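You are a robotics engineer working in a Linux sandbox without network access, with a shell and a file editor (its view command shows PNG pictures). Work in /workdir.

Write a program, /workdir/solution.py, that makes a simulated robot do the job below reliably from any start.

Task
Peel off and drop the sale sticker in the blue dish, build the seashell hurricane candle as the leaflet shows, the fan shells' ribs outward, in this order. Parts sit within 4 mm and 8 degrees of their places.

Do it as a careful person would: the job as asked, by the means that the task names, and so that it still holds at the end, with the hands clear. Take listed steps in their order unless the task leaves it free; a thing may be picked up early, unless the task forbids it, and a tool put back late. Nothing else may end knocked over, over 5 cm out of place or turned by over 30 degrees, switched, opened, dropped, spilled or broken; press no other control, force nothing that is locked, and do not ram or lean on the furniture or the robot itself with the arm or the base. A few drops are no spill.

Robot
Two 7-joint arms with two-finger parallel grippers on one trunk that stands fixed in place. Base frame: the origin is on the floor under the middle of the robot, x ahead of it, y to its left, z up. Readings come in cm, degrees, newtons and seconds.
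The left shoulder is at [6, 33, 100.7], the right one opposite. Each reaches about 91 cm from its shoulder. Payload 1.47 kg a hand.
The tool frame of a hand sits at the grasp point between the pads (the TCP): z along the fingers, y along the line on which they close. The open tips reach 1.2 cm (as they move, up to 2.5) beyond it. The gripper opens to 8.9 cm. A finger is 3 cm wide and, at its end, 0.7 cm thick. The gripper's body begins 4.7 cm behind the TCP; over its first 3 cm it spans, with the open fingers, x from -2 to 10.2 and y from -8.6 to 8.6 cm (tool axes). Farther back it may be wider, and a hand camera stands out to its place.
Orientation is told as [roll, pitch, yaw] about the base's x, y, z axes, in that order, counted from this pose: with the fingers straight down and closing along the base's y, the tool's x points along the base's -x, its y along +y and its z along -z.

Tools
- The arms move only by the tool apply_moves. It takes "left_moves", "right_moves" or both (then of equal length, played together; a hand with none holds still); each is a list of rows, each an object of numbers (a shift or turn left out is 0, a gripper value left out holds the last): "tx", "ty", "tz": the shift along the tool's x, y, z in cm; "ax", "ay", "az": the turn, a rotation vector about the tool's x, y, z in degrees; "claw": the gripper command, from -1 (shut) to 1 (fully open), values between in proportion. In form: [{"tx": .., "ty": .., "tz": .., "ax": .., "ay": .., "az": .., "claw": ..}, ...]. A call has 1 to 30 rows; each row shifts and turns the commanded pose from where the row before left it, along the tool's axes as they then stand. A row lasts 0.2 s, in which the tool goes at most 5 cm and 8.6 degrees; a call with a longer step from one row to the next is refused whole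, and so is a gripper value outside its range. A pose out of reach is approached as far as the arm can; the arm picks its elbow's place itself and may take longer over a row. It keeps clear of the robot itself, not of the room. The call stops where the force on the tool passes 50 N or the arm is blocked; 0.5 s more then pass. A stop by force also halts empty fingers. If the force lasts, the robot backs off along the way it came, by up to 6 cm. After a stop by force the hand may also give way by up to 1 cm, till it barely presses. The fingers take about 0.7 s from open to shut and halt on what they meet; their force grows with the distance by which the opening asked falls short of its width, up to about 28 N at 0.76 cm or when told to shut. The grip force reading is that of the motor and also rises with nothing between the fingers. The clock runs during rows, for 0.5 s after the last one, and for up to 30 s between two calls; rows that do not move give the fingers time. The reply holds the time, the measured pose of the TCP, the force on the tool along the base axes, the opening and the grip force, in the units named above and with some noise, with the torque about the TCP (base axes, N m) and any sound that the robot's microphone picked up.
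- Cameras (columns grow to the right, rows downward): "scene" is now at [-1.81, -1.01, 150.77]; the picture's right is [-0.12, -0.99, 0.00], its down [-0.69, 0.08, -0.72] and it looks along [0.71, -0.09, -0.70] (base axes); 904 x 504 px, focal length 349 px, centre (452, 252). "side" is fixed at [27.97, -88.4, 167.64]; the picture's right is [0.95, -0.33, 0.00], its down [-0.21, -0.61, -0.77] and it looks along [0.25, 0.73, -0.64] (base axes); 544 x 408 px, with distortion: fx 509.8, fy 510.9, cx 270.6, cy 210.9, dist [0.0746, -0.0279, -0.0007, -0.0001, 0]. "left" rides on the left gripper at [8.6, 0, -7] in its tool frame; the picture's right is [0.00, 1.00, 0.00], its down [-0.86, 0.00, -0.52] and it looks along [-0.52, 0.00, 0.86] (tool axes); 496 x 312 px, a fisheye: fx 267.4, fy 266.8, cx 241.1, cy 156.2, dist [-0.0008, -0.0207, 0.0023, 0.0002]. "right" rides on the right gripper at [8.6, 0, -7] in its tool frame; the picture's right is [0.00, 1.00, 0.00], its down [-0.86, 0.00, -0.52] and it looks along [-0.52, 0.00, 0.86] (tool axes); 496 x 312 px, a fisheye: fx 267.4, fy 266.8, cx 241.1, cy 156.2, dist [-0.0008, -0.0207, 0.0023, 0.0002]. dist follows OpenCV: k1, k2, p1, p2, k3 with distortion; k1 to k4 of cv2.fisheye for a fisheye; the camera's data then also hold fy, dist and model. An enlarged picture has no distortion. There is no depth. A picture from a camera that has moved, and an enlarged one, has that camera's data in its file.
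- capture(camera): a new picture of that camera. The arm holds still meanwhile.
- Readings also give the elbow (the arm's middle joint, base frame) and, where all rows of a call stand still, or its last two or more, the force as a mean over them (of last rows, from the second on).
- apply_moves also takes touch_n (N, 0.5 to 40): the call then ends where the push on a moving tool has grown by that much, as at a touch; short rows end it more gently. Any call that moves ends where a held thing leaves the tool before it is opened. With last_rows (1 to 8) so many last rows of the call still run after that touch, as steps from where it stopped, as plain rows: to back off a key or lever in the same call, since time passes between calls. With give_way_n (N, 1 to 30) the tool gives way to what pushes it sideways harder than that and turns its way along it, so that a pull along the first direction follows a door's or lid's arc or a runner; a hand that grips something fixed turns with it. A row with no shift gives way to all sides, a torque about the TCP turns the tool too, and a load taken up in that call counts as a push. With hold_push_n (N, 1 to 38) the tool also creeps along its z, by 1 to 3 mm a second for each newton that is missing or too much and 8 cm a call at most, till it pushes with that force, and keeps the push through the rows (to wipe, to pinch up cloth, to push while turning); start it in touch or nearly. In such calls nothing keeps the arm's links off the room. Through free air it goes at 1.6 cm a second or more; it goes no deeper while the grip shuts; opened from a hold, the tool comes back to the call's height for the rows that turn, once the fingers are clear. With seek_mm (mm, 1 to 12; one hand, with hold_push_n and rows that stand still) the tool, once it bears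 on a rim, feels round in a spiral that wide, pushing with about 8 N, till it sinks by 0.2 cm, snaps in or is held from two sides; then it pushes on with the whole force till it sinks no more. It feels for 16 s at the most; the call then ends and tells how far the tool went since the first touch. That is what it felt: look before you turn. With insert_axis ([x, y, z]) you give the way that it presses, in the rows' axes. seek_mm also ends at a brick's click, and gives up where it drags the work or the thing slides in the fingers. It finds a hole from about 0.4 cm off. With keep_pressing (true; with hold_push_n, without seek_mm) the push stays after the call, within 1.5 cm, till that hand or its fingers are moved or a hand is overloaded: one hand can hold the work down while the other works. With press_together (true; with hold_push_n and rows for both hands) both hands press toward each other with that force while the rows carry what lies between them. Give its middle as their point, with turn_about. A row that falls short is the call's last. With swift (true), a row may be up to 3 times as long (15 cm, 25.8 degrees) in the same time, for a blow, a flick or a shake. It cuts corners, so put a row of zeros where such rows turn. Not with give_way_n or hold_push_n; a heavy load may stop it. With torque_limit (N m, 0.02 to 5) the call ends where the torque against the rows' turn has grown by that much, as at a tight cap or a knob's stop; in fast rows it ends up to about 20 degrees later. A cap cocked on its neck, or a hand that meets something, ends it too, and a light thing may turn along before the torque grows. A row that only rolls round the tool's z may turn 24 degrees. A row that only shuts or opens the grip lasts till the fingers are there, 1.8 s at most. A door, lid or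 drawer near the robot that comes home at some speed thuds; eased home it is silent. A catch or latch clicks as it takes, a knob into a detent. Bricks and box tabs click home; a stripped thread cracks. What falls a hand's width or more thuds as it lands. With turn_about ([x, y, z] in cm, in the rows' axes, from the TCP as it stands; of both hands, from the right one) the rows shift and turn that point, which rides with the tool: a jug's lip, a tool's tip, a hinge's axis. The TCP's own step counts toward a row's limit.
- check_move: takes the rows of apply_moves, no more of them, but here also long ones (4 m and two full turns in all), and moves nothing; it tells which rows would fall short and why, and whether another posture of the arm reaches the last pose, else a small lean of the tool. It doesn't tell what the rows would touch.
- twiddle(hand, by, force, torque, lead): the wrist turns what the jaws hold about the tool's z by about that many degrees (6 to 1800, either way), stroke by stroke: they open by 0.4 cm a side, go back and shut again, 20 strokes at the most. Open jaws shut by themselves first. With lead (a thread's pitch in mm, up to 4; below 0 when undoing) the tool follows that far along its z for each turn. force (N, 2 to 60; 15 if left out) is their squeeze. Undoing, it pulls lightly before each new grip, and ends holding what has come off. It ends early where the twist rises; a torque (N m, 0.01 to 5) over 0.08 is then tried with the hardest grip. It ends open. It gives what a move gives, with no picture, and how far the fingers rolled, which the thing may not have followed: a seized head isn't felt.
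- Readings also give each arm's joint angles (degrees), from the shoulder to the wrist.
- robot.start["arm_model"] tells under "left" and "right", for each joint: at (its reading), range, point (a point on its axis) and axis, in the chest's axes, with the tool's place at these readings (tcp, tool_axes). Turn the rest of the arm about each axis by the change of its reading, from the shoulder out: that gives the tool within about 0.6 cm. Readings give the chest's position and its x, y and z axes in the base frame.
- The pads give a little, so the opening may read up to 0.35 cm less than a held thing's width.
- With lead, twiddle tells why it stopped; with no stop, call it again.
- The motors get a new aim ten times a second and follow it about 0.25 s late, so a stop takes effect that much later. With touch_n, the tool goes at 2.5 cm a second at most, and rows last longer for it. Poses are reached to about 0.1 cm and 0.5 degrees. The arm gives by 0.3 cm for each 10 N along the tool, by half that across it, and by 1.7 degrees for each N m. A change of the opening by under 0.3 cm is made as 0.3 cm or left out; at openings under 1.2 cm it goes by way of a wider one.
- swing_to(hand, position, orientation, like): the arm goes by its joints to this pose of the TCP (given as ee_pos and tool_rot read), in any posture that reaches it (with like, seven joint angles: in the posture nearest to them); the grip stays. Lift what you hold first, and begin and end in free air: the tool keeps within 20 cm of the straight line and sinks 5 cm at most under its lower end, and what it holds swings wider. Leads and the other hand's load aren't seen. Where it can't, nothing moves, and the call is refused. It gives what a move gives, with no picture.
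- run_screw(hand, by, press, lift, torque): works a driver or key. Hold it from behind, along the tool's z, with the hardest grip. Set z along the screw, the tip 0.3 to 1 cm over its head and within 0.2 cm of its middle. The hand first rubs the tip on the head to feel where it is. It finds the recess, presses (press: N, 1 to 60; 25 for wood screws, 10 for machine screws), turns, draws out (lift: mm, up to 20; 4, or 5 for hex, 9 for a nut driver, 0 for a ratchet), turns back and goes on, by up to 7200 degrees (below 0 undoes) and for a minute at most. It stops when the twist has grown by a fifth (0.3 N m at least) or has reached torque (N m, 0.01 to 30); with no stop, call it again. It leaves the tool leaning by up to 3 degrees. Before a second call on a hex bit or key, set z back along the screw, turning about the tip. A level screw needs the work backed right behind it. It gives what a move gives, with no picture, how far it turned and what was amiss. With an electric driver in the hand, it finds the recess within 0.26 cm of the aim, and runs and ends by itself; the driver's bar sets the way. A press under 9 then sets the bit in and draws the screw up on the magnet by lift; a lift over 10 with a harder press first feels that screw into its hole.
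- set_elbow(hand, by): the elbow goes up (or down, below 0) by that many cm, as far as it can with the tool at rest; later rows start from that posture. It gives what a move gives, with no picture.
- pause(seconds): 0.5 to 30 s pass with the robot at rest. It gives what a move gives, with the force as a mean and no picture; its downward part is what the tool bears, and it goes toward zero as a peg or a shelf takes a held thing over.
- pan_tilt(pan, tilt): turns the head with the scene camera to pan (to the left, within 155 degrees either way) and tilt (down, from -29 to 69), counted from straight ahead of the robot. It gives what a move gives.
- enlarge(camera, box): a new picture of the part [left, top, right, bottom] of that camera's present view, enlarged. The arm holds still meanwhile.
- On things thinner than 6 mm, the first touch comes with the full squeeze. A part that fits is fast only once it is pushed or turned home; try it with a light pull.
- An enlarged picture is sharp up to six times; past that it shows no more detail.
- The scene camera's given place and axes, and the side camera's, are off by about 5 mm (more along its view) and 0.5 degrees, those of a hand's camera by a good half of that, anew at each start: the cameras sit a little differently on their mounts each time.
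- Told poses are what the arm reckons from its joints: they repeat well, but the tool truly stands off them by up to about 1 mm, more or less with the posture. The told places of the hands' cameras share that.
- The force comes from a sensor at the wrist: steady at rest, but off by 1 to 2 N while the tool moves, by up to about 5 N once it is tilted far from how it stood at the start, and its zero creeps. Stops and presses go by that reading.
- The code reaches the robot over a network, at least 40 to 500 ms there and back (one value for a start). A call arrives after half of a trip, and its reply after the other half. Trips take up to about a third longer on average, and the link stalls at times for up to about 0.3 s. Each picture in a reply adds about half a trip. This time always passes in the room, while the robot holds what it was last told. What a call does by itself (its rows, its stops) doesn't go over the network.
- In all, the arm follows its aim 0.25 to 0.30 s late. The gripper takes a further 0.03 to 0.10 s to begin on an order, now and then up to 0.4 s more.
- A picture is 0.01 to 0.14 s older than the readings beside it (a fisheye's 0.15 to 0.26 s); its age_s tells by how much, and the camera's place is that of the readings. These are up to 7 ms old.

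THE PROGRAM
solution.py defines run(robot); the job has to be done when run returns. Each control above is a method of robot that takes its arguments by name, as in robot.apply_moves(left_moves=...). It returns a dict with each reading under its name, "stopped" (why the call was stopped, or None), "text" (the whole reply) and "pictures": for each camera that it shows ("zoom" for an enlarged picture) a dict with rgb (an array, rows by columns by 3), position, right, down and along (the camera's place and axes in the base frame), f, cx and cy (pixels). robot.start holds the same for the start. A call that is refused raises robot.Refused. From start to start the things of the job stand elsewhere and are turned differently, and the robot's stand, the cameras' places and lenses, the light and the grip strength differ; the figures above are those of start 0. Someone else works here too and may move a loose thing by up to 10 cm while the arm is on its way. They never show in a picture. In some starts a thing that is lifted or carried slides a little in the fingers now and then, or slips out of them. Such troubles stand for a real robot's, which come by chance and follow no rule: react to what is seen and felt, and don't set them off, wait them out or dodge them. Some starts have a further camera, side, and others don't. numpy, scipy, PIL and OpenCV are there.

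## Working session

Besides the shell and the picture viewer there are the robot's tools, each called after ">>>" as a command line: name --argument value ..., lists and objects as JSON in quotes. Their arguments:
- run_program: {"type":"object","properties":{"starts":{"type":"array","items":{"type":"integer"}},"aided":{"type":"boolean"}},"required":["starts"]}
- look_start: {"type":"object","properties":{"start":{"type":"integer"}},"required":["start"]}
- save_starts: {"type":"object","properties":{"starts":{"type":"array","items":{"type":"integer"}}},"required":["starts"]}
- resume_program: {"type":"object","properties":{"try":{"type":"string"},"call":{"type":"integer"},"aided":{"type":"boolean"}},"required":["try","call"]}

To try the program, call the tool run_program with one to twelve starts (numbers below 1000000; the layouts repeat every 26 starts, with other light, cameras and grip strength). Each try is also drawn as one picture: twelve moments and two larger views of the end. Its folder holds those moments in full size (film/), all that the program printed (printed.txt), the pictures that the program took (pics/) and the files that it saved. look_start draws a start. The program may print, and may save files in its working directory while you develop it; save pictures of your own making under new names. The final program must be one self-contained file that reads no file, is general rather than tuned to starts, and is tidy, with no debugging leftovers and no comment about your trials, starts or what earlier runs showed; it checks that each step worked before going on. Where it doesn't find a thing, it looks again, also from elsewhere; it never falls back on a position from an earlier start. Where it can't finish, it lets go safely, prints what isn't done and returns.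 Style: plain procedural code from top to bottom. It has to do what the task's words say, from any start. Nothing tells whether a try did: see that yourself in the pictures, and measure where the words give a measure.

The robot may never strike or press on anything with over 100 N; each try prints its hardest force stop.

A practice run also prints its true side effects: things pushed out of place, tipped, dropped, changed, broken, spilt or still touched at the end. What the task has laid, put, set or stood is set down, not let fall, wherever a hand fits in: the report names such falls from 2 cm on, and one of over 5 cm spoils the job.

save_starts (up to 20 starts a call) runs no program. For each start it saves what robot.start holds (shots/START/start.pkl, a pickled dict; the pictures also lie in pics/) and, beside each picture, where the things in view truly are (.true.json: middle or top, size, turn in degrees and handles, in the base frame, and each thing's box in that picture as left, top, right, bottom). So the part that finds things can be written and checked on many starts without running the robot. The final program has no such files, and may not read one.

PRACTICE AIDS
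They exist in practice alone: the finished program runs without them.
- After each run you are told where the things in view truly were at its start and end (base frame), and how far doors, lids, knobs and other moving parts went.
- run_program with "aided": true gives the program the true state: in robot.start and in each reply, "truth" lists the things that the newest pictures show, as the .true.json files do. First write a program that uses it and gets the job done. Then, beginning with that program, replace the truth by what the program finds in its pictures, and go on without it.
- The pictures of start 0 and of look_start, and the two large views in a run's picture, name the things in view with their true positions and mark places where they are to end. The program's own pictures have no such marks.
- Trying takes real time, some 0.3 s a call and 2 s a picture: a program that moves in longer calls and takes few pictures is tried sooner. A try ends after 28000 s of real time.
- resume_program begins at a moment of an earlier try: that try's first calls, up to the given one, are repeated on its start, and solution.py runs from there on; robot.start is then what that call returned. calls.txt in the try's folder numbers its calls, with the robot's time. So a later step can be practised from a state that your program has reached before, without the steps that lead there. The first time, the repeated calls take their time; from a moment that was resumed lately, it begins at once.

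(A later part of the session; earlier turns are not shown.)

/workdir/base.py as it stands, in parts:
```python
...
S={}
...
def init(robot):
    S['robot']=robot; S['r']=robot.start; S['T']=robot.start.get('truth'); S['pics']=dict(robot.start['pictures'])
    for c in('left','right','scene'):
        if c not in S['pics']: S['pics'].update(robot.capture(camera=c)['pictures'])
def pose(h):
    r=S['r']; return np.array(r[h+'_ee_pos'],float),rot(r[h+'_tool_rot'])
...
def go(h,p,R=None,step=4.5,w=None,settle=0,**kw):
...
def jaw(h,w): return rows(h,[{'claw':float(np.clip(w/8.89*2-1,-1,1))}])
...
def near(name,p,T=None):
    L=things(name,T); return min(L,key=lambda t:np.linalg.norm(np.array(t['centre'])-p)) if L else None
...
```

>>> run_program --starts '[1,2,3,4,5,6,7,10,14,15,17,18]' --aided true

```text
start 1: the program ran to its end; ended at 201 s after 122 calls; force stops 0; side effects: none; picture: runs/012_start1/film.png
truly, at the start (base frame, cm): sale sticker middle [38.8, -25.7, 97.9], turned -36.0 degrees; blue dish middle [42.4, 27.0, 93.2], turned -89.0 degrees; wax bed middle [49.3, 0.9, 93.4], turned -89.0 degrees; pink fan shell middle [56.4, 30.4, 94.4], turned -89.0 degrees; brown spiral shell middle [59.8, 29.0, 95.0], turned 175.0 degrees; pink fan shell middle [56.4, 24.8, 94.4], turned -89.0 degrees; brown spiral shell middle [61.6, 21.9, 93.8], turned -68.0 degrees; pink fan shell middle [56.5, 19.2, 94.4], turned -89.0 degrees; brown spiral shell middle [50.6, 19.2, 95.0], turned -89.0 degrees; pink fan shell middle [56.5, 13.6, 94.4], turned -89.0 degrees; brown spiral shell middle [50.7, 13.6, 95.0], turned -89.0 degrees; small glass middle [40.6, -23.2, 95.3], turned -36.0 degrees; tall orange candle middle [43.8, 15.9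, 95.9], turned 164.0 degrees; glass chimney middle [53.1, -24.6, 98.2], turned -89.0 degrees; project board middle [49.3, 0.9, 92.1], turned -89.0 degrees; wax pouring pitcher middle [49.0, 47.0, 99.1], turned -130.0 degrees
truly, at the end (base frame, cm): sale sticker middle [38.9, -25.6, 97.9], turned -36.0 degrees; blue dish middle [42.5, 27.0, 93.2], turned -89.0 degrees; wax bed middle [49.3, 0.9, 93.4], turned -89.0 degrees; pink fan shell middle [56.4, 30.4, 94.4], turned -89.0 degrees; brown spiral shell middle [59.8, 28.9, 95.0], turned 174.0 degrees; pink fan shell middle [56.5, 24.8, 94.4], turned -90.0 degrees; brown spiral shell middle [61.7, 21.8, 93.8], turned -68.0 degrees; pink fan shell middle [56.5, 19.3, 94.4], turned -90.0 degrees; brown spiral shell middle [50.7, 19.2, 95.0], turned -89.0 degrees; pink fan shell middle [56.6, 13.6, 94.4], turned -89.0 degrees; brown spiral shell middle [50.7, 13.6, 95.0], turned -89.0 degrees; small glass middle [40.6, -23.2, 95.3], turned -36.0 degrees; tall orange candle middle [43.8, 15.8, 95.9], turned 163.0 degrees; glass chimney middle [53.0, -24.6, 98.2], turned -89.0 degrees; leaflet middle [75.0, -34.6, 104.3], turned -93.0 degrees; scallop shell middle [67.6, -8.4, 91.9], turned -134.0 degrees
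truly, parts that move: kitchen scale tare button slides from 0 (shut) to 2 (open) mm: -0 at the start, -0 to -0 on the way, -0 at the end
done ['all glass', 'fan shell', 'fan shell', 'fan shell', 'ral shell', 'ral shell', 'ge candle', 's chimney']

start 2: the program ran to its end; ended at 209 s after 122 calls; force stops 0; side effects: none; picture: runs/012_start2/film.png
truly, at the start (base frame, cm): sale sticker middle [45.3, -24.8, 97.9], turned -90.0 degrees; blue dish middle [47.2, 19.9, 93.2], turned -13.0 degrees; wax bed middle [53.8, -11.0, 93.4], turned -90.0 degrees; pink fan shell middle [61.2, 18.5, 94.4], turned -90.0 degrees; brown spiral shell middle [57.9, 23.5, 93.8], turned 39.0 degrees; pink fan shell middle [61.2, 12.9, 94.4], turned -90.0 degrees; brown spiral shell middle [55.3, 12.9, 95.0], turned -90.0 degrees; pink fan shell middle [61.2, 7.3, 94.4], turned -90.0 degrees; brown spiral shell middle [48.2, 10.0, 95.0], turned 109.0 degrees; pink fan shell middle [61.2, 1.7, 94.4], turned -90.0 degrees; brown spiral shell middle [60.5, -24.9, 95.0], turned -5.0 degrees; small glass middle [48.3, -24.8, 95.3], turned -90.0 degrees; tall orange candle middle [44.4, 4.5, 95.9], turned 79.0 degrees; glass chimney middle [52.6, -38.1, 98.2], turned 51.0 degrees; project board middle [53.8, -11.0, 92.1], turned -90.0 degrees; wax pouring pitcher middle [54.0, 37.0, 99.1], turned -130.0 degrees
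truly, at the end (base frame, cm): sale sticker middle [45.3, -24.8, 97.9], turned -90.0 degrees; blue dish middle [47.2, 19.9, 93.2], turned -13.0 degrees; wax bed middle [53.8, -11.0, 93.4], turned -90.0 degrees; pink fan shell middle [61.2, 18.5, 94.4], turned -90.0 degrees; brown spiral shell middle [57.9, 23.5, 93.8], turned 39.0 degrees; pink fan shell middle [61.2, 12.9, 94.4], turned -90.0 degrees; brown spiral shell middle [55.3, 12.9, 95.0], turned -90.0 degrees; pink fan shell middle [61.1, 7.2, 94.4], turned -90.0 degrees; brown spiral shell middle [48.2, 10.0, 95.0], turned 109.0 degrees; pink fan shell middle [61.2, 1.7, 94.4], turned -90.0 degrees; brown spiral shell middle [60.5, -24.9, 95.0], turned -5.0 degrees; small glass middle [48.4, -24.8, 95.3], turned -90.0 degrees; tall orange candle middle [44.3, 4.5, 95.9], turned 79.0 degrees; glass chimney middle [52.4, -38.0, 98.2], turned 53.0 degrees; kettle switch middle [45.4, 59.2, 94.8], turned to 0.0 degrees (shut 0.0, open 14.0); project board middle [53.8, -11.0, 92.1], turned -90.0 degrees
truly, parts that move: kettle switch turns from 0 (shut) to 14 (open) degrees: 0 at the start, 0 to 0 on the way, 0 at the end; kitchen scale tare button slides from 0 (shut) to 2 (open) mm: -0 at the start, -0 to -0 on the way, -0 at the end
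SLIDE pink fan shell back t 108.5 [ 0.06  0.   -0.27] 1 2 open 0.76 0.72  []
done ['all glass', 'fan shell', 'fan shell', 'fan shell', 'ral shell', 'ral shell', 'ge candle', 's chimney']

start 3: the program ran to its end; ended at 161 s after 97 calls; force stops 0; side effects: none; picture: runs/012_start3/film.png
truly, at the start (base frame, cm): sale sticker middle [44.7, -24.0, 97.9], turned -164.0 degrees; blue dish middle [45.5, 20.5, 93.2], turned -63.0 degrees; wax bed middle [53.8, -6.0, 93.4], turned -90.0 degrees; pink fan shell middle [61.2, 23.5, 94.4], turned -90.0 degrees; brown spiral shell middle [58.7, 29.9, 93.8], turned -63.0 degrees; pink fan shell middle [61.2, 17.9, 94.4], turned -90.0 degrees; brown spiral shell middle [71.2, 12.2, 93.8], turned -36.0 degrees; pink fan shell middle [61.2, 12.3, 94.4], turned -90.0 degrees; brown spiral shell middle [51.9, 9.4, 95.0], turned -25.0 degrees; pink fan shell middle [61.2, 6.7, 94.4], turned -90.0 degrees; brown spiral shell middle [66.1, 12.3, 93.8], turned 83.0 degrees; small glass middle [45.5, -26.9, 95.3], turned -164.0 degrees; tall orange candle middle [46.8, 8.0, 95.9], turned -90.0 degrees; glass chimney middle [60.1, -39.0, 97.9], turned 1.0 degrees; project board middle [53.8, -6.0, 92.1], turned -90.0 degrees; wax pouring pitcher middle [54.0, 42.0, 99.1], turned -130.0 degrees
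truly, at the end (base frame, cm): sale sticker middle [44.7, -24.0, 97.9], turned -164.0 degrees; blue dish middle [45.5, 20.5, 93.2], turned -63.0 degrees; wax bed middle [53.8, -6.0, 93.4], turned -90.0 degrees; pink fan shell middle [61.3, 23.5, 94.4], turned -89.0 degrees; brown spiral shell middle [58.7, 30.0, 93.8], turned -62.0 degrees; pink fan shell middle [61.2, 17.9, 94.4], turned -90.0 degrees; brown spiral shell middle [71.2, 12.2, 93.8], turned -36.0 degrees; pink fan shell middle [61.2, 12.2, 94.4], turned -90.0 degrees; brown spiral shell middle [52.0, 9.4, 95.0], turned -25.0 degrees; pink fan shell middle [61.2, 6.7, 94.4], turned -90.0 degrees; brown spiral shell middle [66.1, 12.3, 93.8], turned 83.0 degrees; small glass middle [45.5, -26.9, 95.3], turned -164.0 degrees; tall orange candle middle [46.8, 8.0, 95.9], turned -91.0 degrees; glass chimney middle [60.2, -39.0, 97.9], turned 1.0 degrees; project board middle [53.8, -6.0, 92.1], turned -90.0 degrees; scallop shell middle [71.8, 3.8, 92.0], turned -86.0 degrees
truly, parts that move: kettle switch turns from 0 (shut) to 14 (open) degrees: 0 at the start, 0 to 0 on the way, 0 at the end; kitchen scale tare button slides from 0 (shut) to 2 (open) mm: -0 at the start, -0 to -0 on the way, -0 at the end
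SHORT right [ 45.5 -26.9 112. ] [ 45.54 -27.14 111.93] [ 48.4  -82.78]
SHORT left [ 61.2  17.9 108.2] [ 61.28  17.98 108.46] [ 59.15 -74.6 ]
blocked brown spiral shell
done ['all glass', 'fan shell', 'fan shell', 'fan shell', 'ral shell', 'ral shell', 'ge candle']

start 4: the program ran to its end; ended at 213 s after 121 calls; force stops 0; side effects: none; picture: runs/012_start4/film.png
truly, at the start (base frame, cm): sale sticker middle [53.5, -24.6, 97.9], turned 102.0 degrees; blue dish middle [52.1, 23.3, 93.2], turned 18.0 degrees; wax bed middle [58.5, -10.5, 93.4], turned 15.0 degrees; pink fan shell middle [66.2, 23.5, 94.4], turned -90.0 degrees; brown spiral shell middle [60.1, 28.0, 93.8], turned 73.0 degrees; pink fan shell middle [66.2, 17.9, 94.4], turned -90.0 degrees; brown spiral shell middle [74.8, 15.3, 93.8], turned -91.0 degrees; pink fan shell middle [66.2, 12.3, 94.4], turned -90.0 degrees; brown spiral shell middle [55.8, 13.7, 95.0], turned 116.0 degrees; pink fan shell middle [66.2, 6.7, 94.4], turned -90.0 degrees; brown spiral shell middle [72.2, 11.0, 93.8], turned -81.0 degrees; small glass middle [50.5, -25.2, 95.3], turned 102.0 degrees; tall orange candle middle [51.8, 8.0, 95.9], turned -90.0 degrees; glass chimney middle [65.2, -33.9, 98.2], turned 173.0 degrees; kettle lid middle [60.1, 69.4, 112.5], turned to -0.0 degrees (shut 0.0, open 82.0); kettle switch middle [50.4, 64.2, 94.8], turned to 0.0 degrees (shut 0.0, open 14.0)
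truly, at the end (base frame, cm): sale sticker middle [53.5, -24.5, 97.9], turned 102.0 degrees; blue dish middle [52.1, 23.3, 93.2], turned 18.0 degrees; wax bed middle [58.5, -10.5, 93.4], turned 15.0 degrees; pink fan shell middle [66.2, 23.5, 94.4], turned -90.0 degrees; brown spiral shell middle [60.1, 28.1, 93.8], turned 86.0 degrees; pink fan shell middle [66.2, 17.9, 94.4], turned -90.0 degrees; brown spiral shell middle [74.8, 15.3, 93.8], turned -91.0 degrees; pink fan shell middle [66.2, 12.2, 94.4], turned -90.0 degrees; brown spiral shell middle [55.8, 13.8, 95.0], turned 116.0 degrees; pink fan shell middle [66.2, 6.7, 94.4], turned -90.0 degrees; brown spiral shell middle [72.2, 11.0, 93.8], turned -81.0 degrees; small glass middle [50.5, -25.2, 95.3], turned 102.0 degrees; tall orange candle middle [51.9, 8.0, 95.9], turned -90.0 degrees; glass chimney middle [65.1, -33.9, 98.2], turned 173.0 degrees; leaflet middle [85.5, -40.1, 104.3], turned -94.0 degrees; scallop shell middle [77.6, -13.4, 91.9], turned -134.0 degrees
truly, parts that move: kettle lid turns from 0 (shut) to 82 (open) degrees: -0 at the start, -0 to -0 on the way, -0 at the end; kettle switch turns from 0 (shut) to 14 (open) degrees: 0 at the start, 0 to 0 on the way, 0 at the end; kitchen scale tare button slides from 0 (shut) to 2 (open) mm: -0 at the start, -0 to -0 on the way, -0 at the end
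SHORT right [ 50.5  -25.2  106.04] [ 50.43 -25.2  105.78] [48.06  2.05]
SHORT left [ 66.2  17.9 112. ] [ 66.01  18.01 111.8 ] [ 65.28 -75.92]
SHORT left [ 66.2  12.3 112. ] [ 66.09  17.83 111.88] [ 66.61 -71.02]
SHORT left [ 66.23  12.27 112.  ] [ 66.21  12.38 108.69] [ 66.63 -70.99]
SLIDE glass chimney out t 202.4 [-0.07 -0.04 -0.68] 0 1 open 0.52 0.52  []
done ['all glass', 'fan shell', 'fan shell', 'fan shell', 'ral shell', 'ral shell', 'ge candle', 's chimney']

start 5: the program ran to its end; ended at 175 s after 107 calls; force stops 0; side effects: none; picture: runs/012_start5/film.png
truly, at the start (base frame, cm): sale sticker middle [50.3, -29.2, 97.9], turned 67.0 degrees; blue dish middle [47.2, 20.2, 93.2], turned -90.0 degrees; wax bed middle [53.8, -6.0, 93.4], turned -90.0 degrees; pink fan shell middle [61.2, 23.5, 94.4], turned -90.0 degrees; brown spiral shell middle [61.9, 28.0, 93.8], turned -67.0 degrees; pink fan shell middle [61.2, 17.9, 94.4], turned -90.0 degrees; brown spiral shell middle [68.1, 13.4, 93.8], turned 175.0 degrees; pink fan shell middle [61.2, 12.3, 94.4], turned -90.0 degrees; brown spiral shell middle [57.3, -19.8, 95.0], turned 127.0 degrees; pink fan shell middle [61.2, 6.7, 94.4], turned -90.0 degrees; brown spiral shell middle [50.9, 8.5, 95.0], turned -178.0 degrees; small glass middle [47.5, -28.0, 95.3], turned 67.0 degrees; tall orange candle middle [44.2, 8.9, 95.9], turned -45.0 degrees; glass chimney middle [60.3, -41.2, 97.8], turned -4.0 degrees; project board middle [53.8, -6.0, 92.1], turned -90.0 degrees; scallop shell middle [71.8, 3.8, 92.0], turned -86.0 degrees
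truly, at the end (base frame, cm): sale sticker middle [50.4, -29.2, 97.9], turned 67.0 degrees; blue dish middle [47.2, 20.2, 93.2], turned -90.0 degrees; wax bed middle [53.8, -6.0, 93.4], turned -90.0 degrees; pink fan shell middle [61.3, 23.5, 94.4], turned -90.0 degrees; brown spiral shell middle [61.9, 28.0, 93.8], turned -67.0 degrees; pink fan shell middle [61.3, 17.8, 94.4], turned -90.0 degrees; brown spiral shell middle [68.1, 13.5, 93.8], turned 175.0 degrees; pink fan shell middle [61.3, 12.2, 94.4], turned -90.0 degrees; brown spiral shell middle [57.3, -19.8, 95.0], turned 127.0 degrees; pink fan shell middle [61.2, 6.7, 94.4], turned -90.0 degrees; brown spiral shell middle [57.1, 3.1, 93.2], turned 109.0 degrees; small glass middle [47.6, -28.0, 95.3], turned 67.0 degrees; tall orange candle middle [49.6, 12.8, 94.4], turned -89.0 degrees; glass chimney middle [60.3, -41.2, 97.8], turned -4.0 degrees; project board middle [53.8, -6.0, 92.1], turned -90.0 degrees; scallop shell middle [71.8, 3.8, 92.0], turned -86.0 degrees
truly, parts that move: kettle switch turns from 0 (shut) to 14 (open) degrees: 0 at the start, 0 to 0 on the way, 0 at the end; kitchen scale tare button slides from 0 (shut) to 2 (open) mm: -0 at the start, -0 to -0 on the way, -0 at the end
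SLIDE pink fan shell lift t 55.8 [ 0.   0.  -0.2] 0 2 open 0.77 0.7  []
SHORT left [ 68.1  13.4 112. ] [ 65.89  18.52 111.96] [ 67.85 -72.48]
SHORT left [68.1 13.4 98. ] [68.3  13.35 98.15] [ 61.5  -72.48]
SHORT left [ 68.13  13.43 112.  ] [ 68.08  13.37 106.27] [ 67.74 -72.53]
MOVED back t 170.1 brown spiral shell ([50.9, 8.5, 95.0], -178.0, 0) -> ([56.2, 4.4, 94.2], 41.0, 65) L [ 44.25   8.9  111.7 ] R [ 24.07 -44.07 117.93]
SLIDE tall orange candle back t 170.1 [  5.44   1.79 -12.64] 0 89 open 4.45 4.29 stopped in row 3 (left hand): the held thing left the tool; the commanded pose is now the measured one ['heard: thud']
LOST [([49.6, 12.8, 94.4], -89.0, 88)]
done ['all glass', 'fan shell', 'fan shell', 'fan shell', 'ral shell', 'ral shell', 'ge candle']

start 6: the program ran to its end; ended at 167 s after 106 calls; force stops 0; side effects: none; picture: runs/012_start6/film.png
truly, at the start (base frame, cm): sale sticker middle [50.3, -14.8, 97.9], turned -102.0 degrees; blue dish middle [45.9, 28.7, 93.2], turned 31.0 degrees; wax bed middle [53.8, -1.0, 93.4], turned -90.0 degrees; pink fan shell middle [61.2, 28.5, 94.4], turned -90.0 degrees; brown spiral shell middle [55.3, 28.5, 95.0], turned -90.0 degrees; pink fan shell middle [61.2, 22.9, 94.4], turned -90.0 degrees; brown spiral shell middle [69.1, 21.5, 93.8], turned 52.0 degrees; pink fan shell middle [61.2, 17.3, 94.4], turned -90.0 degrees; brown spiral shell middle [70.2, 16.3, 93.8], turned 21.0 degrees; pink fan shell middle [61.2, 11.7, 94.4], turned -90.0 degrees; brown spiral shell middle [45.0, 19.2, 95.0], turned 85.0 degrees; small glass middle [53.3, -15.4, 95.3], turned -102.0 degrees; tall orange candle middle [46.8, 13.0, 95.9], turned -90.0 degrees; glass chimney middle [61.1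, -34.6, 97.8], turned 174.0 degrees; project board middle [53.8, -1.0, 92.1], turned -90.0 degrees; whelk shell middle [71.0, -2.8, 92.3], turned 64.0 degrees
truly, at the end (base frame, cm): sale sticker middle [50.3, -14.8, 97.9], turned -102.0 degrees; blue dish middle [45.9, 28.7, 93.2], turned 31.0 degrees; wax bed middle [53.8, -1.0, 93.4], turned -90.0 degrees; pink fan shell middle [61.2, 28.5, 94.4], turned -90.0 degrees; brown spiral shell middle [55.4, 28.5, 95.0], turned -90.0 degrees; pink fan shell middle [61.2, 22.9, 94.4], turned -90.0 degrees; brown spiral shell middle [69.2, 21.5, 93.8], turned 53.0 degrees; pink fan shell middle [61.2, 17.3, 94.4], turned -90.0 degrees; brown spiral shell middle [70.2, 16.3, 93.8], turned 21.0 degrees; pink fan shell middle [61.2, 11.7, 94.4], turned -90.0 degrees; brown spiral shell middle [45.0, 19.2, 95.0], turned 85.0 degrees; small glass middle [53.3, -15.4, 95.3], turned -102.0 degrees; tall orange candle middle [46.8, 12.9, 95.9], turned -90.0 degrees; glass chimney middle [61.1, -34.6, 97.8], turned 174.0 degrees; project board middle [53.8, -1.0, 92.1], turned -90.0 degrees; scallop shell middle [71.8, 8.8, 92.0], turned -86.0 degrees
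truly, parts that move: kitchen scale tare button slides from 0 (shut) to 2 (open) mm: -0 at the start, -0 to -0 on the way, -0 at the end
SHORT left [ 69.1  21.5 112. ] [ 66.75  22.63 112.01] [ 67.02 -79.67]
SHORT left [69.1 21.5 95.3] [69.17 21.5  95.61] [ 59.68 -79.79]
SHORT left [ 69.06  21.54 112.  ] [ 69.05  21.47 108.04] [ 66.93 -79.79]
done ['all glass', 'fan shell', 'fan shell', 'fan shell', 'ral shell', 'ral shell', 'ge candle']

start 7: the program ran to its end; ended at 232 s after 122 calls; force stops 0; side effects: none; picture: runs/012_start7/film.png
truly, at the start (base frame, cm): sale sticker middle [54.0, -29.6, 97.9], turned 92.0 degrees; blue dish middle [52.8, 19.9, 93.2], turned 176.0 degrees; wax bed middle [53.9, -13.7, 93.4], turned 28.0 degrees; pink fan shell middle [66.2, 18.5, 94.4], turned -90.0 degrees; brown spiral shell middle [60.3, 18.5, 95.0], turned -90.0 degrees; pink fan shell middle [66.2, 12.9, 94.4], turned -90.0 degrees; brown spiral shell middle [55.7, 10.1, 95.0], turned 115.0 degrees; pink fan shell middle [66.2, 7.3, 94.4], turned -90.0 degrees; brown spiral shell middle [69.7, 11.3, 95.0], turned -122.0 degrees; pink fan shell middle [66.2, 1.7, 94.4], turned -90.0 degrees; brown spiral shell middle [69.5, 6.3, 95.0], turned 86.0 degrees; small glass middle [51.0, -29.7, 95.3], turned 92.0 degrees; tall orange candle middle [49.4, 8.7, 95.9], turned -111.0 degrees; glass chimney middle [58.7, -43.2, 98.2], turned 94.0 degrees; wax pouring pitcher middle [59.0, 37.0, 99.1], turned -130.0 degrees; trivet middle [59.0, 37.0, 91.9], turned -90.0 degrees
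truly, at the end (base frame, cm): sale sticker middle [54.1, -29.6, 97.9], turned 92.0 degrees; blue dish middle [52.9, 19.9, 93.2], turned 176.0 degrees; wax bed middle [53.9, -13.7, 93.4], turned 28.0 degrees; pink fan shell middle [66.2, 18.5, 94.4], turned -90.0 degrees; brown spiral shell middle [60.5, 18.5, 95.0], turned -90.0 degrees; pink fan shell middle [66.2, 12.8, 94.4], turned -90.0 degrees; brown spiral shell middle [55.7, 10.1, 95.0], turned 115.0 degrees; pink fan shell middle [66.2, 7.2, 94.4], turned -90.0 degrees; brown spiral shell middle [69.8, 11.3, 95.0], turned -122.0 degrees; pink fan shell middle [66.2, 1.7, 94.4], turned -90.0 degrees; brown spiral shell middle [69.6, 6.3, 95.0], turned 85.0 degrees; small glass middle [51.0, -29.7, 95.3], turned 92.0 degrees; tall orange candle middle [49.5, 8.7, 95.9], turned -111.0 degrees; glass chimney middle [58.6, -43.2, 98.2], turned 95.0 degrees; leaflet middle [85.5, -45.3, 104.3], turned -89.0 degrees; kettle switch middle [50.4, 59.2, 94.8], turned to 0.0 degrees (shut 0.0, open 14.0)
truly, parts that move: kettle switch turns from 0 (shut) to 14 (open) degrees: 0 at the start, 0 to 0 on the way, 0 at the end; kettle lid turns from 0 (shut) to 82 (open) degrees: -0 at the start, -0 to -0 on the way, -0 at the end; kitchen scale tare button slides from 0 (shut) to 2 (open) mm: -0 at the start, -0 to -0 on the way, -0 at the end
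SHORT left [ 66.2  18.5 112. ] [ 66.04  18.46 111.74] [ 65.16 -76.46]
SHORT left [ 66.2  12.9 112. ] [ 66.01  17.8  111.97] [ 66.45 -71.54]
SHORT left [ 66.17  12.95 112.  ] [ 66.03  12.95 109.17] [ 66.45 -71.67]
SHORT left [ 66.2   7.3 112. ] [ 65.94  12.64 109.26] [ 68.13 -66.88]
SHORT left [ 66.2   7.3 108.2] [ 66.1    7.28 105.57] [ 66.15 -66.98]
SHORT left [ 66.2   7.3 108.2] [ 64.95   8.29 108.28] [ 66.2  -66.78]
SHORT left [ 66.25   7.33 112.  ] [ 66.15   7.38 105.55] [ 68.12 -66.83]
SHORT left [ 52.3  18.5 107.7] [ 52.41  18.39 107.99] [ 51.84 -72.52]
SHORT right [ 52.45 -43.2  108.2 ] [ 52.42 -43.19 107.91] [ 51.27 102.37]
SHORT right [ 52.45 -43.2  115.2 ] [ 52.36 -43.2  115.45] [ 56.2 102.5]
done ['all glass', 'fan shell', 'fan shell', 'fan shell', 'ral shell', 'ral shell', 'ge candle', 's chimney']

start 10: the program ran to its end; ended at 187 s after 113 calls; force stops 0; side effects: none; picture: runs/012_start10/film.png
truly, at the start (base frame, cm): sale sticker middle [50.3, -9.8, 97.9], turned -90.0 degrees; blue dish middle [52.0, 33.6, 93.2], turned -143.0 degrees; wax bed middle [58.8, 4.0, 93.4], turned -90.0 degrees; pink fan shell middle [66.2, 33.5, 94.4], turned -90.0 degrees; brown spiral shell middle [60.3, 33.5, 95.0], turned -90.0 degrees; pink fan shell middle [66.2, 27.9, 94.4], turned -90.0 degrees; brown spiral shell middle [71.6, 21.0, 93.8], turned 157.0 degrees; pink fan shell middle [66.2, 22.3, 94.4], turned -90.0 degrees; brown spiral shell middle [74.0, 25.3, 93.8], turned 119.0 degrees; pink fan shell middle [66.2, 16.7, 94.4], turned -90.0 degrees; brown spiral shell middle [49.3, 23.5, 95.0], turned -168.0 degrees; small glass middle [53.3, -9.8, 95.3], turned -90.0 degrees; tall orange candle middle [51.8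, 18.0, 95.9], turned -90.0 degrees; glass chimney middle [60.4, -24.1, 98.2], turned 163.0 degrees; project board middle [58.8, 4.0, 92.1], turned -90.0 degrees
truly, at the end (base frame, cm): sale sticker middle [50.3, -9.8, 97.9], turned -90.0 degrees; blue dish middle [52.0, 33.6, 93.2], turned -143.0 degrees; wax bed middle [58.8, 4.0, 93.4], turned -90.0 degrees; pink fan shell middle [66.3, 33.5, 94.4], turned -90.0 degrees; brown spiral shell middle [60.4, 33.5, 95.0], turned -90.0 degrees; pink fan shell middle [66.3, 27.8, 94.4], turned -90.0 degrees; brown spiral shell middle [71.6, 20.9, 93.8], turned 158.0 degrees; pink fan shell middle [66.2, 22.3, 94.4], turned -90.0 degrees; brown spiral shell middle [74.0, 25.3, 93.8], turned 119.0 degrees; pink fan shell middle [66.2, 16.7, 94.4], turned -90.0 degrees; brown spiral shell middle [49.3, 23.5, 95.0], turned -168.0 degrees; small glass middle [53.3, -9.8, 95.3], turned -90.0 degrees; tall orange candle middle [51.4, 15.0, 95.9], turned -89.0 degrees; glass chimney middle [60.3, -24.0, 98.2], turned 164.0 degrees; leaflet middle [82.6, -29.7, 104.3], turned -92.0 degrees; project board middle [58.8, 4.0, 92.1], turned -90.0 degrees
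SHORT left [ 58.2  27.9 108.2] [ 58.39  27.81 108.39] [ 55.25 -84.33]
SHORT left [ 71.6  21.  112. ] [ 67.28  25.82 111.83] [ 69.18 -79.63]
SHORT left [ 71.6  21.  106.5] [ 71.54  21.04 103.23] [ 66.35 -79.83]
SHORT left [ 71.6  21.  106.5] [ 70.11  22.18 106.55] [ 66.35 -79.73]
SHORT left [ 71.6   20.97 112.  ] [ 71.51  21.   103.5 ] [ 69.02 -79.64]
MOVED down t 157.6 tall orange candle ([51.8, 18.0, 95.9], -90.0, 0) -> ([51.5, 15.0, 95.9], -89.0, 0) L [ 51.78  18.   100.61] R [ 24.08 -43.95 117.9 ]
blocked tall orange candle
SLIDE glass chimney lift t 176.8 [-0.12  0.   -0.16] 0 1 open 0.53 0.53  []
done ['all glass', 'fan shell', 'fan shell', 'fan shell', 'ral shell', 'ral shell', 'ge candle', 's chimney']

start 14: the program ran to its end; ended at 167 s after 104 calls; force stops 0; side effects: none; picture: runs/012_start14/film.png
truly, at the start (base frame, cm): sale sticker middle [49.3, -13.2, 97.9], turned 173.0 degrees; blue dish middle [50.7, 25.5, 93.2], turned 164.0 degrees; wax bed middle [58.8, -1.0, 93.4], turned -90.0 degrees; pink fan shell middle [66.2, 28.5, 94.4], turned -90.0 degrees; brown spiral shell middle [60.2, 33.3, 93.8], turned 149.0 degrees; pink fan shell middle [66.2, 22.9, 94.4], turned -90.0 degrees; brown spiral shell middle [48.5, 34.3, 93.8], turned -43.0 degrees; pink fan shell middle [66.2, 17.3, 94.4], turned -90.0 degrees; brown spiral shell middle [75.2, 16.3, 93.8], turned -144.0 degrees; pink fan shell middle [66.2, 11.7, 94.4], turned -90.0 degrees; brown spiral shell middle [72.6, 20.7, 93.8], turned -79.0 degrees; small glass middle [48.9, -16.2, 95.3], turned 173.0 degrees; tall orange candle middle [51.8, 13.0, 95.9], turned -90.0 degrees; glass chimney middle [58.6, -35.6, 98.0], turned -48.0 degrees
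truly, at the end (base frame, cm): sale sticker middle [49.3, -13.2, 97.9], turned 173.0 degrees; blue dish middle [50.7, 25.5, 93.2], turned 164.0 degrees; wax bed middle [58.8, -1.0, 93.4], turned -90.0 degrees; pink fan shell middle [66.2, 28.5, 94.4], turned -90.0 degrees; brown spiral shell middle [60.3, 33.3, 93.8], turned 157.0 degrees; pink fan shell middle [66.2, 22.9, 94.4], turned -90.0 degrees; brown spiral shell middle [48.5, 34.3, 93.8], turned -43.0 degrees; pink fan shell middle [66.2, 17.3, 94.4], turned -90.0 degrees; brown spiral shell middle [75.2, 16.3, 93.8], turned -144.0 degrees; pink fan shell middle [66.2, 11.7, 94.4], turned -90.0 degrees; brown spiral shell middle [72.6, 20.7, 93.8], turned -79.0 degrees; small glass middle [49.0, -16.2, 95.3], turned 173.0 degrees; tall orange candle middle [51.8, 13.1, 95.9], turned -90.0 degrees; glass chimney middle [58.6, -35.6, 98.0], turned -48.0 degrees; project board middle [58.8, -1.0, 92.1], turned -90.0 degrees; scallop shell middle [76.8, 8.8, 92.0], turned -86.0 degrees
truly, parts that move: kettle switch turns from 0 (shut) to 14 (open) degrees: 0 at the start, 0 to 0 on the way, 0 at the end; kitchen scale tare button slides from 0 (shut) to 2 (open) mm: -0 at the start, -0 to -0 on the way, -0 at the end
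SHORT left [ 66.2  17.3 112. ] [ 66.08  19.27 111.98] [ 65.4  -75.38]
SHORT left [ 66.19  17.27 112.  ] [ 66.18  17.26 111.39] [ 65.4  -75.25]
SLIDE tall orange candle lift t 161.8 [ 0.04  0.11 -4.02] 0 0 open 4.49 4.16 stopped in row 1 (left hand): the held thing left the tool; the commanded pose is now the measured one []
SLIDE tall orange candle lift2 t 162.8 [-0.02 -0.05 -6.98] 0 0 open 4.49 4.16  []
LOST [([51.8, 13.1, 95.9], -90.0, 0)]
done ['all glass', 'fan shell', 'fan shell', 'fan shell', 'ral shell', 'ral shell', 'ge candle']

start 15: the program ran to its end; ended at 178 s after 106 calls; force stops 0; side effects: none; picture: runs/012_start15/film.png
truly, at the start (base frame, cm): sale sticker middle [46.7, -9.5, 97.9], turned 150.0 degrees; blue dish middle [47.6, 30.1, 93.2], turned -90.0 degrees; wax bed middle [54.3, 3.9, 93.4], turned -90.0 degrees; pink fan shell middle [61.6, 33.4, 94.4], turned -90.0 degrees; brown spiral shell middle [56.1, 39.8, 93.8], turned -29.0 degrees; pink fan shell middle [61.6, 27.8, 94.4], turned -90.0 degrees; brown spiral shell middle [68.9, 22.4, 93.8], turned -23.0 degrees; pink fan shell middle [61.6, 22.2, 94.4], turned -90.0 degrees; brown spiral shell middle [49.6, 39.4, 93.8], turned -134.0 degrees; pink fan shell middle [61.7, 16.6, 94.4], turned -90.0 degrees; brown spiral shell middle [55.8, 16.6, 95.0], turned -90.0 degrees; small glass middle [45.1, -12.1, 95.3], turned 150.0 degrees; tall orange candle middle [46.8, 20.9, 95.9], turned 60.0 degrees; glass chimney middle [56.0, -31.1, 97.9], turned 3.0 degrees; project board middle [54.3, 3.9, 92.1], turned -90.0 degrees; whelk shell middle [71.0, 2.2, 92.3], turned 64.0 degrees
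truly, at the end (base frame, cm): sale sticker middle [46.9, -9.6, 97.9], turned 146.0 degrees; blue dish middle [47.7, 30.1, 93.2], turned -90.0 degrees; wax bed middle [54.3, 3.9, 93.4], turned -90.0 degrees; pink fan shell middle [61.7, 33.4, 94.4], turned -91.0 degrees; brown spiral shell middle [56.2, 39.7, 93.8], turned -29.0 degrees; pink fan shell middle [61.7, 27.8, 94.4], turned -90.0 degrees; brown spiral shell middle [68.9, 22.4, 93.8], turned -22.0 degrees; pink fan shell middle [61.6, 22.2, 94.4], turned -93.0 degrees; brown spiral shell middle [49.6, 39.4, 93.8], turned -134.0 degrees; pink fan shell middle [61.7, 16.6, 94.4], turned -90.0 degrees; brown spiral shell middle [55.8, 16.6, 95.0], turned -90.0 degrees; small glass middle [45.2, -12.1, 95.3], turned 146.0 degrees; tall orange candle middle [46.8, 20.9, 95.9], turned 60.0 degrees; glass chimney middle [56.0, -31.1, 97.9], turned 3.0 degrees; project board middle [54.3, 3.9, 92.1], turned -90.0 degrees; kitchen scale tare button middle [70.4, 33.0, 92.9], slid to -0.0 (shut 0.0, open 0.2)
truly, parts that move: kitchen scale tare button slides from 0 (shut) to 2 (open) mm: -0 at the start, -0 to -0 on the way, -0 at the end
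SHORT left [ 68.9  22.4 112. ] [ 67.15  24.68 111.94] [ 66.72 -80.43]
SHORT left [ 60.9  22.4 106.5] [ 60.81  22.36 106.25] [ 57.01 -79.15]
SHORT left [ 68.85  22.33 112.  ] [ 68.85  22.41 108.75] [ 66.54 -80.04]
done ['all glass', 'fan shell', 'fan shell', 'fan shell', 'ral shell', 'ral shell', 'ge candle']

start 17: the program ran to its end; ended at 194 s after 106 calls; force stops 0; side effects: none; picture: runs/012_start17/film.png
truly, at the start (base frame, cm): sale sticker middle [64.1, -18.6, 97.9], turned -179.0 degrees; blue dish middle [47.6, 21.6, 93.2], turned 98.0 degrees; wax bed middle [50.3, -8.1, 93.4], turned 71.0 degrees; pink fan shell middle [61.2, 28.5, 94.4], turned -90.0 degrees; brown spiral shell middle [64.9, 31.3, 95.0], turned -42.0 degrees; pink fan shell middle [61.2, 22.9, 94.4], turned -90.0 degrees; brown spiral shell middle [70.8, 20.7, 93.8], turned 59.0 degrees; pink fan shell middle [61.2, 17.3, 94.4], turned -90.0 degrees; brown spiral shell middle [55.3, 17.3, 95.0], turned -90.0 degrees; pink fan shell middle [61.2, 11.7, 94.4], turned -90.0 degrees; brown spiral shell middle [47.6, 34.0, 93.8], turned 59.0 degrees; small glass middle [64.2, -21.6, 95.3], turned -179.0 degrees; tall orange candle middle [46.8, 13.0, 95.9], turned -90.0 degrees; glass chimney middle [52.5, -35.4, 98.0], turned 101.0 degrees; project board middle [53.8, -1.0, 92.1], turned -90.0 degrees; whelk shell middle [71.0, -2.8, 92.3], turned 64.0 degrees
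truly, at the end (base frame, cm): sale sticker middle [64.2, -18.6, 97.9], turned -179.0 degrees; blue dish middle [47.7, 21.6, 93.2], turned 98.0 degrees; wax bed middle [50.3, -8.1, 93.4], turned 71.0 degrees; pink fan shell middle [60.9, 28.5, 94.4], turned -90.0 degrees; brown spiral shell middle [64.9, 31.3, 95.0], turned -54.0 degrees; pink fan shell middle [61.2, 22.9, 94.4], turned -90.0 degrees; brown spiral shell middle [70.8, 20.6, 93.8], turned 59.0 degrees; pink fan shell middle [61.3, 17.3, 94.4], turned -91.0 degrees; brown spiral shell middle [55.4, 17.3, 95.0], turned -90.0 degrees; pink fan shell middle [61.2, 11.7, 94.4], turned -90.0 degrees; brown spiral shell middle [47.6, 34.0, 93.8], turned 59.0 degrees; small glass middle [64.3, -21.6, 95.3], turned -179.0 degrees; tall orange candle middle [46.9, 13.0, 95.9], turned -90.0 degrees; glass chimney middle [52.5, -35.4, 98.0], turned 101.0 degrees; project board middle [53.8, -1.0, 92.1], turned -90.0 degrees; scallop shell middle [71.8, 8.8, 92.0], turned -86.0 degrees
truly, parts that move: kitchen scale tare button slides from 0 (shut) to 2 (open) mm: -0 at the start, -0 to -0 on the way, -0 at the end
SLIDE pink fan shell lift t 63.9 [ 0.03 -0.01 -0.2 ] 0 2 open 0.72 0.72  []
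SLIDE pink fan shell lift2 t 110.7 [-0.03  0.07 -0.18] 0 2 open 0.76 0.72  []
SHORT left [ 70.8  20.7 112. ] [ 67.28  26.93 111.91] [ 68.56 -79.25]
SHORT left [ 70.8  20.7 106.5] [ 70.74  20.71 104.73] [ 65.7  -78.95]
SHORT left [ 70.8  20.7 106.5] [ 70.02  21.36 106.4 ] [ 65.65 -78.95]
SHORT left [ 70.87  20.68 112.  ] [ 70.85  20.74 104.71] [ 68.4  -78.95]
done ['all glass', 'fan shell', 'fan shell', 'fan shell', 'ral shell', 'ral shell', 'ge candle']

start 18: the program ran to its end; ended at 217 s after 122 calls; force stops 0; side effects: none; picture: runs/012_start18/film.png
truly, at the start (base frame, cm): sale sticker middle [69.7, -19.8, 97.9], turned 83.0 degrees; blue dish middle [51.1, 23.7, 93.2], turned 135.0 degrees; wax bed middle [58.8, -1.0, 93.4], turned -90.0 degrees; pink fan shell middle [66.2, 28.5, 94.4], turned -90.0 degrees; brown spiral shell middle [60.3, 28.5, 95.0], turned -90.0 degrees; pink fan shell middle [66.2, 22.9, 94.4], turned -90.0 degrees; brown spiral shell middle [72.8, 17.1, 93.8], turned 27.0 degrees; pink fan shell middle [66.2, 17.3, 94.4], turned -90.0 degrees; brown spiral shell middle [60.3, 17.3, 95.0], turned -90.0 degrees; pink fan shell middle [66.2, 11.7, 94.4], turned -90.0 degrees; brown spiral shell middle [60.3, 11.7, 95.0], turned -90.0 degrees; small glass middle [66.7, -19.4, 95.3], turned 83.0 degrees; tall orange candle middle [51.8, 13.0, 95.9], turned -90.0 degrees; glass chimney middle [54.3, -31.5, 98.2], turned -176.0 degrees; project board middle [58.8, -1.0, 92.1], turned -90.0 degrees
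truly, at the end (base frame, cm): sale sticker middle [69.7, -19.8, 97.9], turned 83.0 degrees; blue dish middle [51.1, 23.7, 93.2], turned 135.0 degrees; wax bed middle [58.8, -1.0, 93.4], turned -90.0 degrees; pink fan shell middle [66.2, 28.5, 94.4], turned -90.0 degrees; brown spiral shell middle [60.4, 28.5, 95.0], turned -90.0 degrees; pink fan shell middle [66.2, 22.9, 94.4], turned -90.0 degrees; brown spiral shell middle [72.8, 17.1, 93.8], turned 27.0 degrees; pink fan shell middle [66.2, 17.3, 94.4], turned -90.0 degrees; brown spiral shell middle [60.8, 16.9, 95.0], turned -91.0 degrees; pink fan shell middle [66.2, 11.7, 94.4], turned -90.0 degrees; brown spiral shell middle [60.3, 11.7, 95.0], turned -90.0 degrees; small glass middle [66.7, -19.4, 95.3], turned 83.0 degrees; tall orange candle middle [51.8, 13.0, 95.9], turned -90.0 degrees; glass chimney middle [54.2, -31.5, 98.2], turned -176.0 degrees; leaflet middle [82.3, -35.6, 104.3], turned -88.0 degrees; project board middle [58.8, -1.0, 92.1], turned -90.0 degrees
truly, parts that move: kettle switch turns from 0 (shut) to 14 (open) degrees: 0 at the start, 0 to 0 on the way, 0 at the end; kitchen scale tare button slides from 0 (shut) to 2 (open) mm: -0 at the start, -0 to -0 on the way, -0 at the end
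SHORT right [ 66.7 -19.4 112. ] [ 66.17 -19.66 112.01] [ 65.39 -19.63]
SHORT right [ 66.7  -19.4  103.04] [ 66.73 -19.45 102.68] [ 60.91 -19.53]
SHORT right [ 66.7  -19.4  110.04] [ 66.67 -19.31 110.35] [ 64.46 -19.54]
SHORT right [ 24. -44. 118.] [ 23.87 -43.82 118.12] [ 44.1  -68.57]
SHORT left [ 66.2  17.3 112. ] [ 65.92  18.32 111.88] [ 65.4  -75.38]
SHORT left [ 66.19  17.35 112.  ] [ 66.12  17.38 111.28] [ 65.34 -75.43]
SLIDE brown spiral shell low t 138.3 [-0.09 -0.01  0.02] 1 4 open 1.96 1.96  []
done ['all glass', 'fan shell', 'fan shell', 'fan shell', 'ral shell', 'ral shell', 'ge candle', 's chimney']
```

```bash
cd /workdir; tail -n 16 runs/012_start5/calls.txt | cut -c1-220; tail -n 14 runs/012_start14/calls.txt | cut -c1-220; grep -n "" runs/012_start10/calls.txt | sed -n 90,100p | cut -c1-200
```

```text
92 153.8 s apply_moves
93 155.1 s apply_moves
94 158.1 s apply_moves
95 159.2 s apply_moves
96 162.9 s apply_moves
97 164.5 s apply_moves
98 165.3 s apply_moves
99 166.4 s apply_moves
100 167.7 s apply_moves
101 168.8 s apply_moves
102 170.1 s apply_moves
103 171.7 s pause
104 172.9 s pause
105 173.0 s enlarge
106 173.3 s capture
107 174.5 s apply_moves
91 150.4 s apply_moves
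92 151.4 s apply_moves
93 152.6 s apply_moves
94 154.9 s apply_moves
95 155.9 s apply_moves
96 159.4 s apply_moves
97 160.7 s apply_moves
98 161.8 s apply_moves
99 162.8 s apply_moves
100 164.3 s pause
101 165.4 s pause
102 165.4 s enlarge
103 165.5 s capture
104 166.7 s apply_moves
90:90 146.3 s apply_moves
91:91 148.1 s apply_moves
92:92 149.3 s apply_moves
93:93 150.3 s apply_moves
94:94 153.0 s apply_moves
95:95 154.0 s apply_moves
96:96 157.6 s apply_moves
97:97 158.6 s apply_moves
98:98 164.0 s apply_moves
99:99 164.1 s capture
100:100 165.7 s apply_moves
```

```bash
cd /workdir; cat > ex8.py <<'E'
def run(robot):
    init(robot); h='left'; p=pose(h)[0]
    def st(tag):
        r=S['r']; c=near('candle',pose(h)[0],r['truth']); print(tag,r['time'],np.array(c['centre'])-pose(h)[0],c['tilt'],r[h+'_opening'],r[h+'_grip_force'],r[h+'_contact_force'],(r['stopped'] or '')[:60])
    S['r']=robot.pause(seconds=.5)
    jaw(h,0); st('grip')
    for k in range(2):
        for tag,d in(('lift',[0,0,4]),('lift2',[0,0,11]),('out',[-8,0,11]),('side',[-8,6,11]),('back',[0,0,11]),('low',[0,0,2.5])):
            go(h,p+d); st(tag)
    go(h,p,touch_n=4); jaw(h,6); go(h,p+[0,0,8])
E
cat base.py ex8.py > solution.py
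```

```text
(no output)
```

>>> resume_program --try "012_start5" --call 96 --aided true

```text
start 5: the program ran to its end; ended at 186 s after 20 calls; force stops 0; side effects: none; picture: runs/013_start5/film.png
truly, at the start (base frame, cm): sale sticker middle [50.3, -29.2, 97.9], turned 67.0 degrees; blue dish middle [47.2, 20.2, 93.2], turned -90.0 degrees; wax bed middle [53.8, -6.0, 93.4], turned -90.0 degrees; pink fan shell middle [61.2, 23.5, 94.4], turned -90.0 degrees; brown spiral shell middle [61.9, 28.0, 93.8], turned -67.0 degrees; pink fan shell middle [61.2, 17.9, 94.4], turned -90.0 degrees; brown spiral shell middle [68.1, 13.4, 93.8], turned 175.0 degrees; pink fan shell middle [61.2, 12.3, 94.4], turned -90.0 degrees; brown spiral shell middle [57.3, -19.8, 95.0], turned 127.0 degrees; pink fan shell middle [61.2, 6.7, 94.4], turned -90.0 degrees; brown spiral shell middle [50.9, 8.5, 95.0], turned -178.0 degrees; small glass middle [47.5, -28.0, 95.3], turned 67.0 degrees; tall orange candle middle [44.2, 8.9, 95.9], turned -45.0 degrees; glass chimney middle [60.3, -41.2, 97.8], turned -4.0 degrees; project board middle [53.8, -6.0, 92.1], turned -90.0 degrees; scallop shell middle [71.8, 3.8, 92.0], turned -86.0 degrees
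truly, at the end (base frame, cm): sale sticker middle [50.4, -29.2, 97.9], turned 67.0 degrees; blue dish middle [47.2, 20.2, 93.2], turned -90.0 degrees; wax bed middle [53.8, -6.0, 93.4], turned -90.0 degrees; pink fan shell middle [61.3, 23.5, 94.4], turned -90.0 degrees; brown spiral shell middle [61.9, 28.0, 93.8], turned -67.0 degrees; pink fan shell middle [61.3, 17.8, 94.4], turned -90.0 degrees; brown spiral shell middle [68.1, 13.5, 93.8], turned 175.0 degrees; pink fan shell middle [61.3, 12.2, 94.4], turned -90.0 degrees; brown spiral shell middle [57.3, -19.8, 95.0], turned 127.0 degrees; pink fan shell middle [61.2, 6.7, 94.4], turned -90.0 degrees; brown spiral shell middle [56.6, 5.6, 94.2], turned -47.0 degrees; small glass middle [47.6, -28.0, 95.3], turned 67.0 degrees; tall orange candle middle [45.6, 7.9, 94.4], turned -88.0 degrees; glass chimney middle [60.3, -41.2, 97.8], turned -4.0 degrees; project board middle [53.8, -6.0, 92.1], turned -90.0 degrees; scallop shell middle [71.8, 3.8, 92.0], turned -86.0 degrees
truly, parts that move: kettle switch turns from 0 (shut) to 14 (open) degrees: 0 at the start, 0 to 0 on the way, 0 at the end; kitchen scale tare button slides from 0 (shut) to 2 (open) mm: -0 at the start, -0 to -0 on the way, -0 at the end
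grip 166.6 [ 0.1   0.   -4.66] 1 4.45 27.9 [0.5, 0.2, 0.1] 
lift 167.4 [ 0.04 -0.04 -4.64] 1 4.45 27.8 [0.1, 0.1, -1.4] 
lift2 168.5 [-0.01  0.03 -4.64] 1 4.45 27.9 [0.3, -0.1, -1.1] 
out 169.8 [ 0.04  0.03 -4.64] 1 4.45 28.2 [0.2, 0.3, -0.7] 
side 170.8 [ 0.04 -0.03 -4.72] 1 4.45 27.9 [0.3, -0.2, -1.1] 
back 172.2 [  1.47  -1.02 -17.27] 89 1.54 3.1 [-0.2, 0.0, -0.2] stopped in row 3 (left hand): the held thing left the tool; 
low 173.6 [ 1.56 -1.02 -8.7 ] 89 0.0 22.3 [0.3, 0.2, -0.3] 
lift 174.4 [  1.45  -0.96 -10.22] 89 0.0 23.0 [0.4, 0.1, 0.0] 
lift2 175.5 [  1.54  -1.02 -17.33] 89 0.0 22.5 [0.2, -0.1, -0.2] 
out 176.8 [  9.5   -1.02 -17.24] 89 0.0 22.8 [0.4, 0.1, 0.3] 
side 177.8 [  9.51  -6.98 -17.26] 89 0.0 22.4 [0.3, -0.2, 0.4] 
back 179.9 [  1.56  -1.03 -17.24] 89 0.0 22.5 [0.4, 0.0, -0.1] 
low 181.7 [ 1.49 -0.93 -8.65] 89 0.0 22.6 [0.3, 0.1, -0.1]
```

>>> resume_program --try "012_start14" --call 96 --aided true

```text
start 14: the program ran to its end; ended at 181 s after 20 calls; force stops 0; side effects: none; picture: runs/014_start14/film.png
truly, at the start (base frame, cm): sale sticker middle [49.3, -13.2, 97.9], turned 173.0 degrees; blue dish middle [50.7, 25.5, 93.2], turned 164.0 degrees; wax bed middle [58.8, -1.0, 93.4], turned -90.0 degrees; pink fan shell middle [66.2, 28.5, 94.4], turned -90.0 degrees; brown spiral shell middle [60.2, 33.3, 93.8], turned 149.0 degrees; pink fan shell middle [66.2, 22.9, 94.4], turned -90.0 degrees; brown spiral shell middle [48.5, 34.3, 93.8], turned -43.0 degrees; pink fan shell middle [66.2, 17.3, 94.4], turned -90.0 degrees; brown spiral shell middle [75.2, 16.3, 93.8], turned -144.0 degrees; pink fan shell middle [66.2, 11.7, 94.4], turned -90.0 degrees; brown spiral shell middle [72.6, 20.7,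 93.8], turned -79.0 degrees; small glass middle [48.9, -16.2, 95.3], turned 173.0 degrees; tall orange candle middle [51.8, 13.0, 95.9], turned -90.0 degrees; glass chimney middle [58.6, -35.6, 98.0], turned -48.0 degrees
truly, at the end (base frame, cm): sale sticker middle [49.3, -13.2, 97.9], turned 173.0 degrees; blue dish middle [50.7, 25.5, 93.2], turned 164.0 degrees; wax bed middle [58.8, -1.0, 93.4], turned -90.0 degrees; pink fan shell middle [66.2, 28.5, 94.4], turned -90.0 degrees; brown spiral shell middle [60.3, 33.3, 93.8], turned 157.0 degrees; pink fan shell middle [66.2, 22.9, 94.4], turned -90.0 degrees; brown spiral shell middle [48.5, 34.3, 93.8], turned -43.0 degrees; pink fan shell middle [66.2, 17.3, 94.4], turned -90.0 degrees; brown spiral shell middle [75.2, 16.3, 93.8], turned -144.0 degrees; pink fan shell middle [66.2, 11.7, 94.4], turned -90.0 degrees; brown spiral shell middle [72.6, 20.7, 93.8], turned -79.0 degrees; small glass middle [49.0, -16.2, 95.3], turned 173.0 degrees; tall orange candle middle [51.8, 12.9, 95.9], turned -90.0 degrees; glass chimney middle [58.6, -35.6, 98.0], turned -48.0 degrees; project board middle [58.8, -1.0, 92.1], turned -90.0 degrees; scallop shell middle [76.8, 8.8, 92.0], turned -86.0 degrees
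truly, parts that move: kettle switch turns from 0 (shut) to 14 (open) degrees: 0 at the start, 0 to 0 on the way, 0 at the end; kitchen scale tare button slides from 0 (shut) to 2 (open) mm: -0 at the start, -0 to -0 on the way, -0 at the end
grip 162.5 [-0.02  0.04 -4.71] 0 4.49 25.3 [-0.3, 0.0, 0.1] 
lift 163.2 [ 0.01  0.04 -6.58] 1 4.49 0.1 [0.0, 0.4, -0.6] 
lift2 164.0 [  0.04   0.01 -10.33] 0 0.0 20.4 [-0.1, 0.4, -0.1] stopped in row 1 (left hand): the held thing left the tool; 
out 165.1 [  8.04   0.01 -15.73] 0 0.0 19.9 [0.0, 0.0, -0.2] 
side 166.1 [  7.97  -5.94 -15.68] 0 0.0 20.8 [-0.5, 0.0, -0.3] 
back 168.1 [  0.03   0.   -15.78] 0 0.0 20.5 [-0.1, 0.0, 0.0] 
low 169.8 [-0.1   0.12 -7.25] 0 0.0 20.0 [0.0, 0.1, 0.1] 
lift 170.6 [ 0.04  0.1  -8.63] 0 0.0 20.6 [-0.1, 0.2, -0.1] 
lift2 171.5 [ -0.1    0.02 -15.66] 0 0.0 20.1 [0.3, 0.0, -0.3] 
out 172.5 [  8.02   0.07 -15.76] 0 0.0 20.2 [0.1, 0.4, -0.2] 
side 173.5 [  7.97  -5.98 -15.74] 0 0.0 20.5 [-0.2, 0.1, 0.0] 
back 175.4 [  0.01   0.   -15.76] 0 0.0 20.5 [0.1, 0.0, 0.1] 
low 177.2 [-0.06  0.05 -7.25] 0 0.0 20.3 [0.0, 0.0, 0.0]
```

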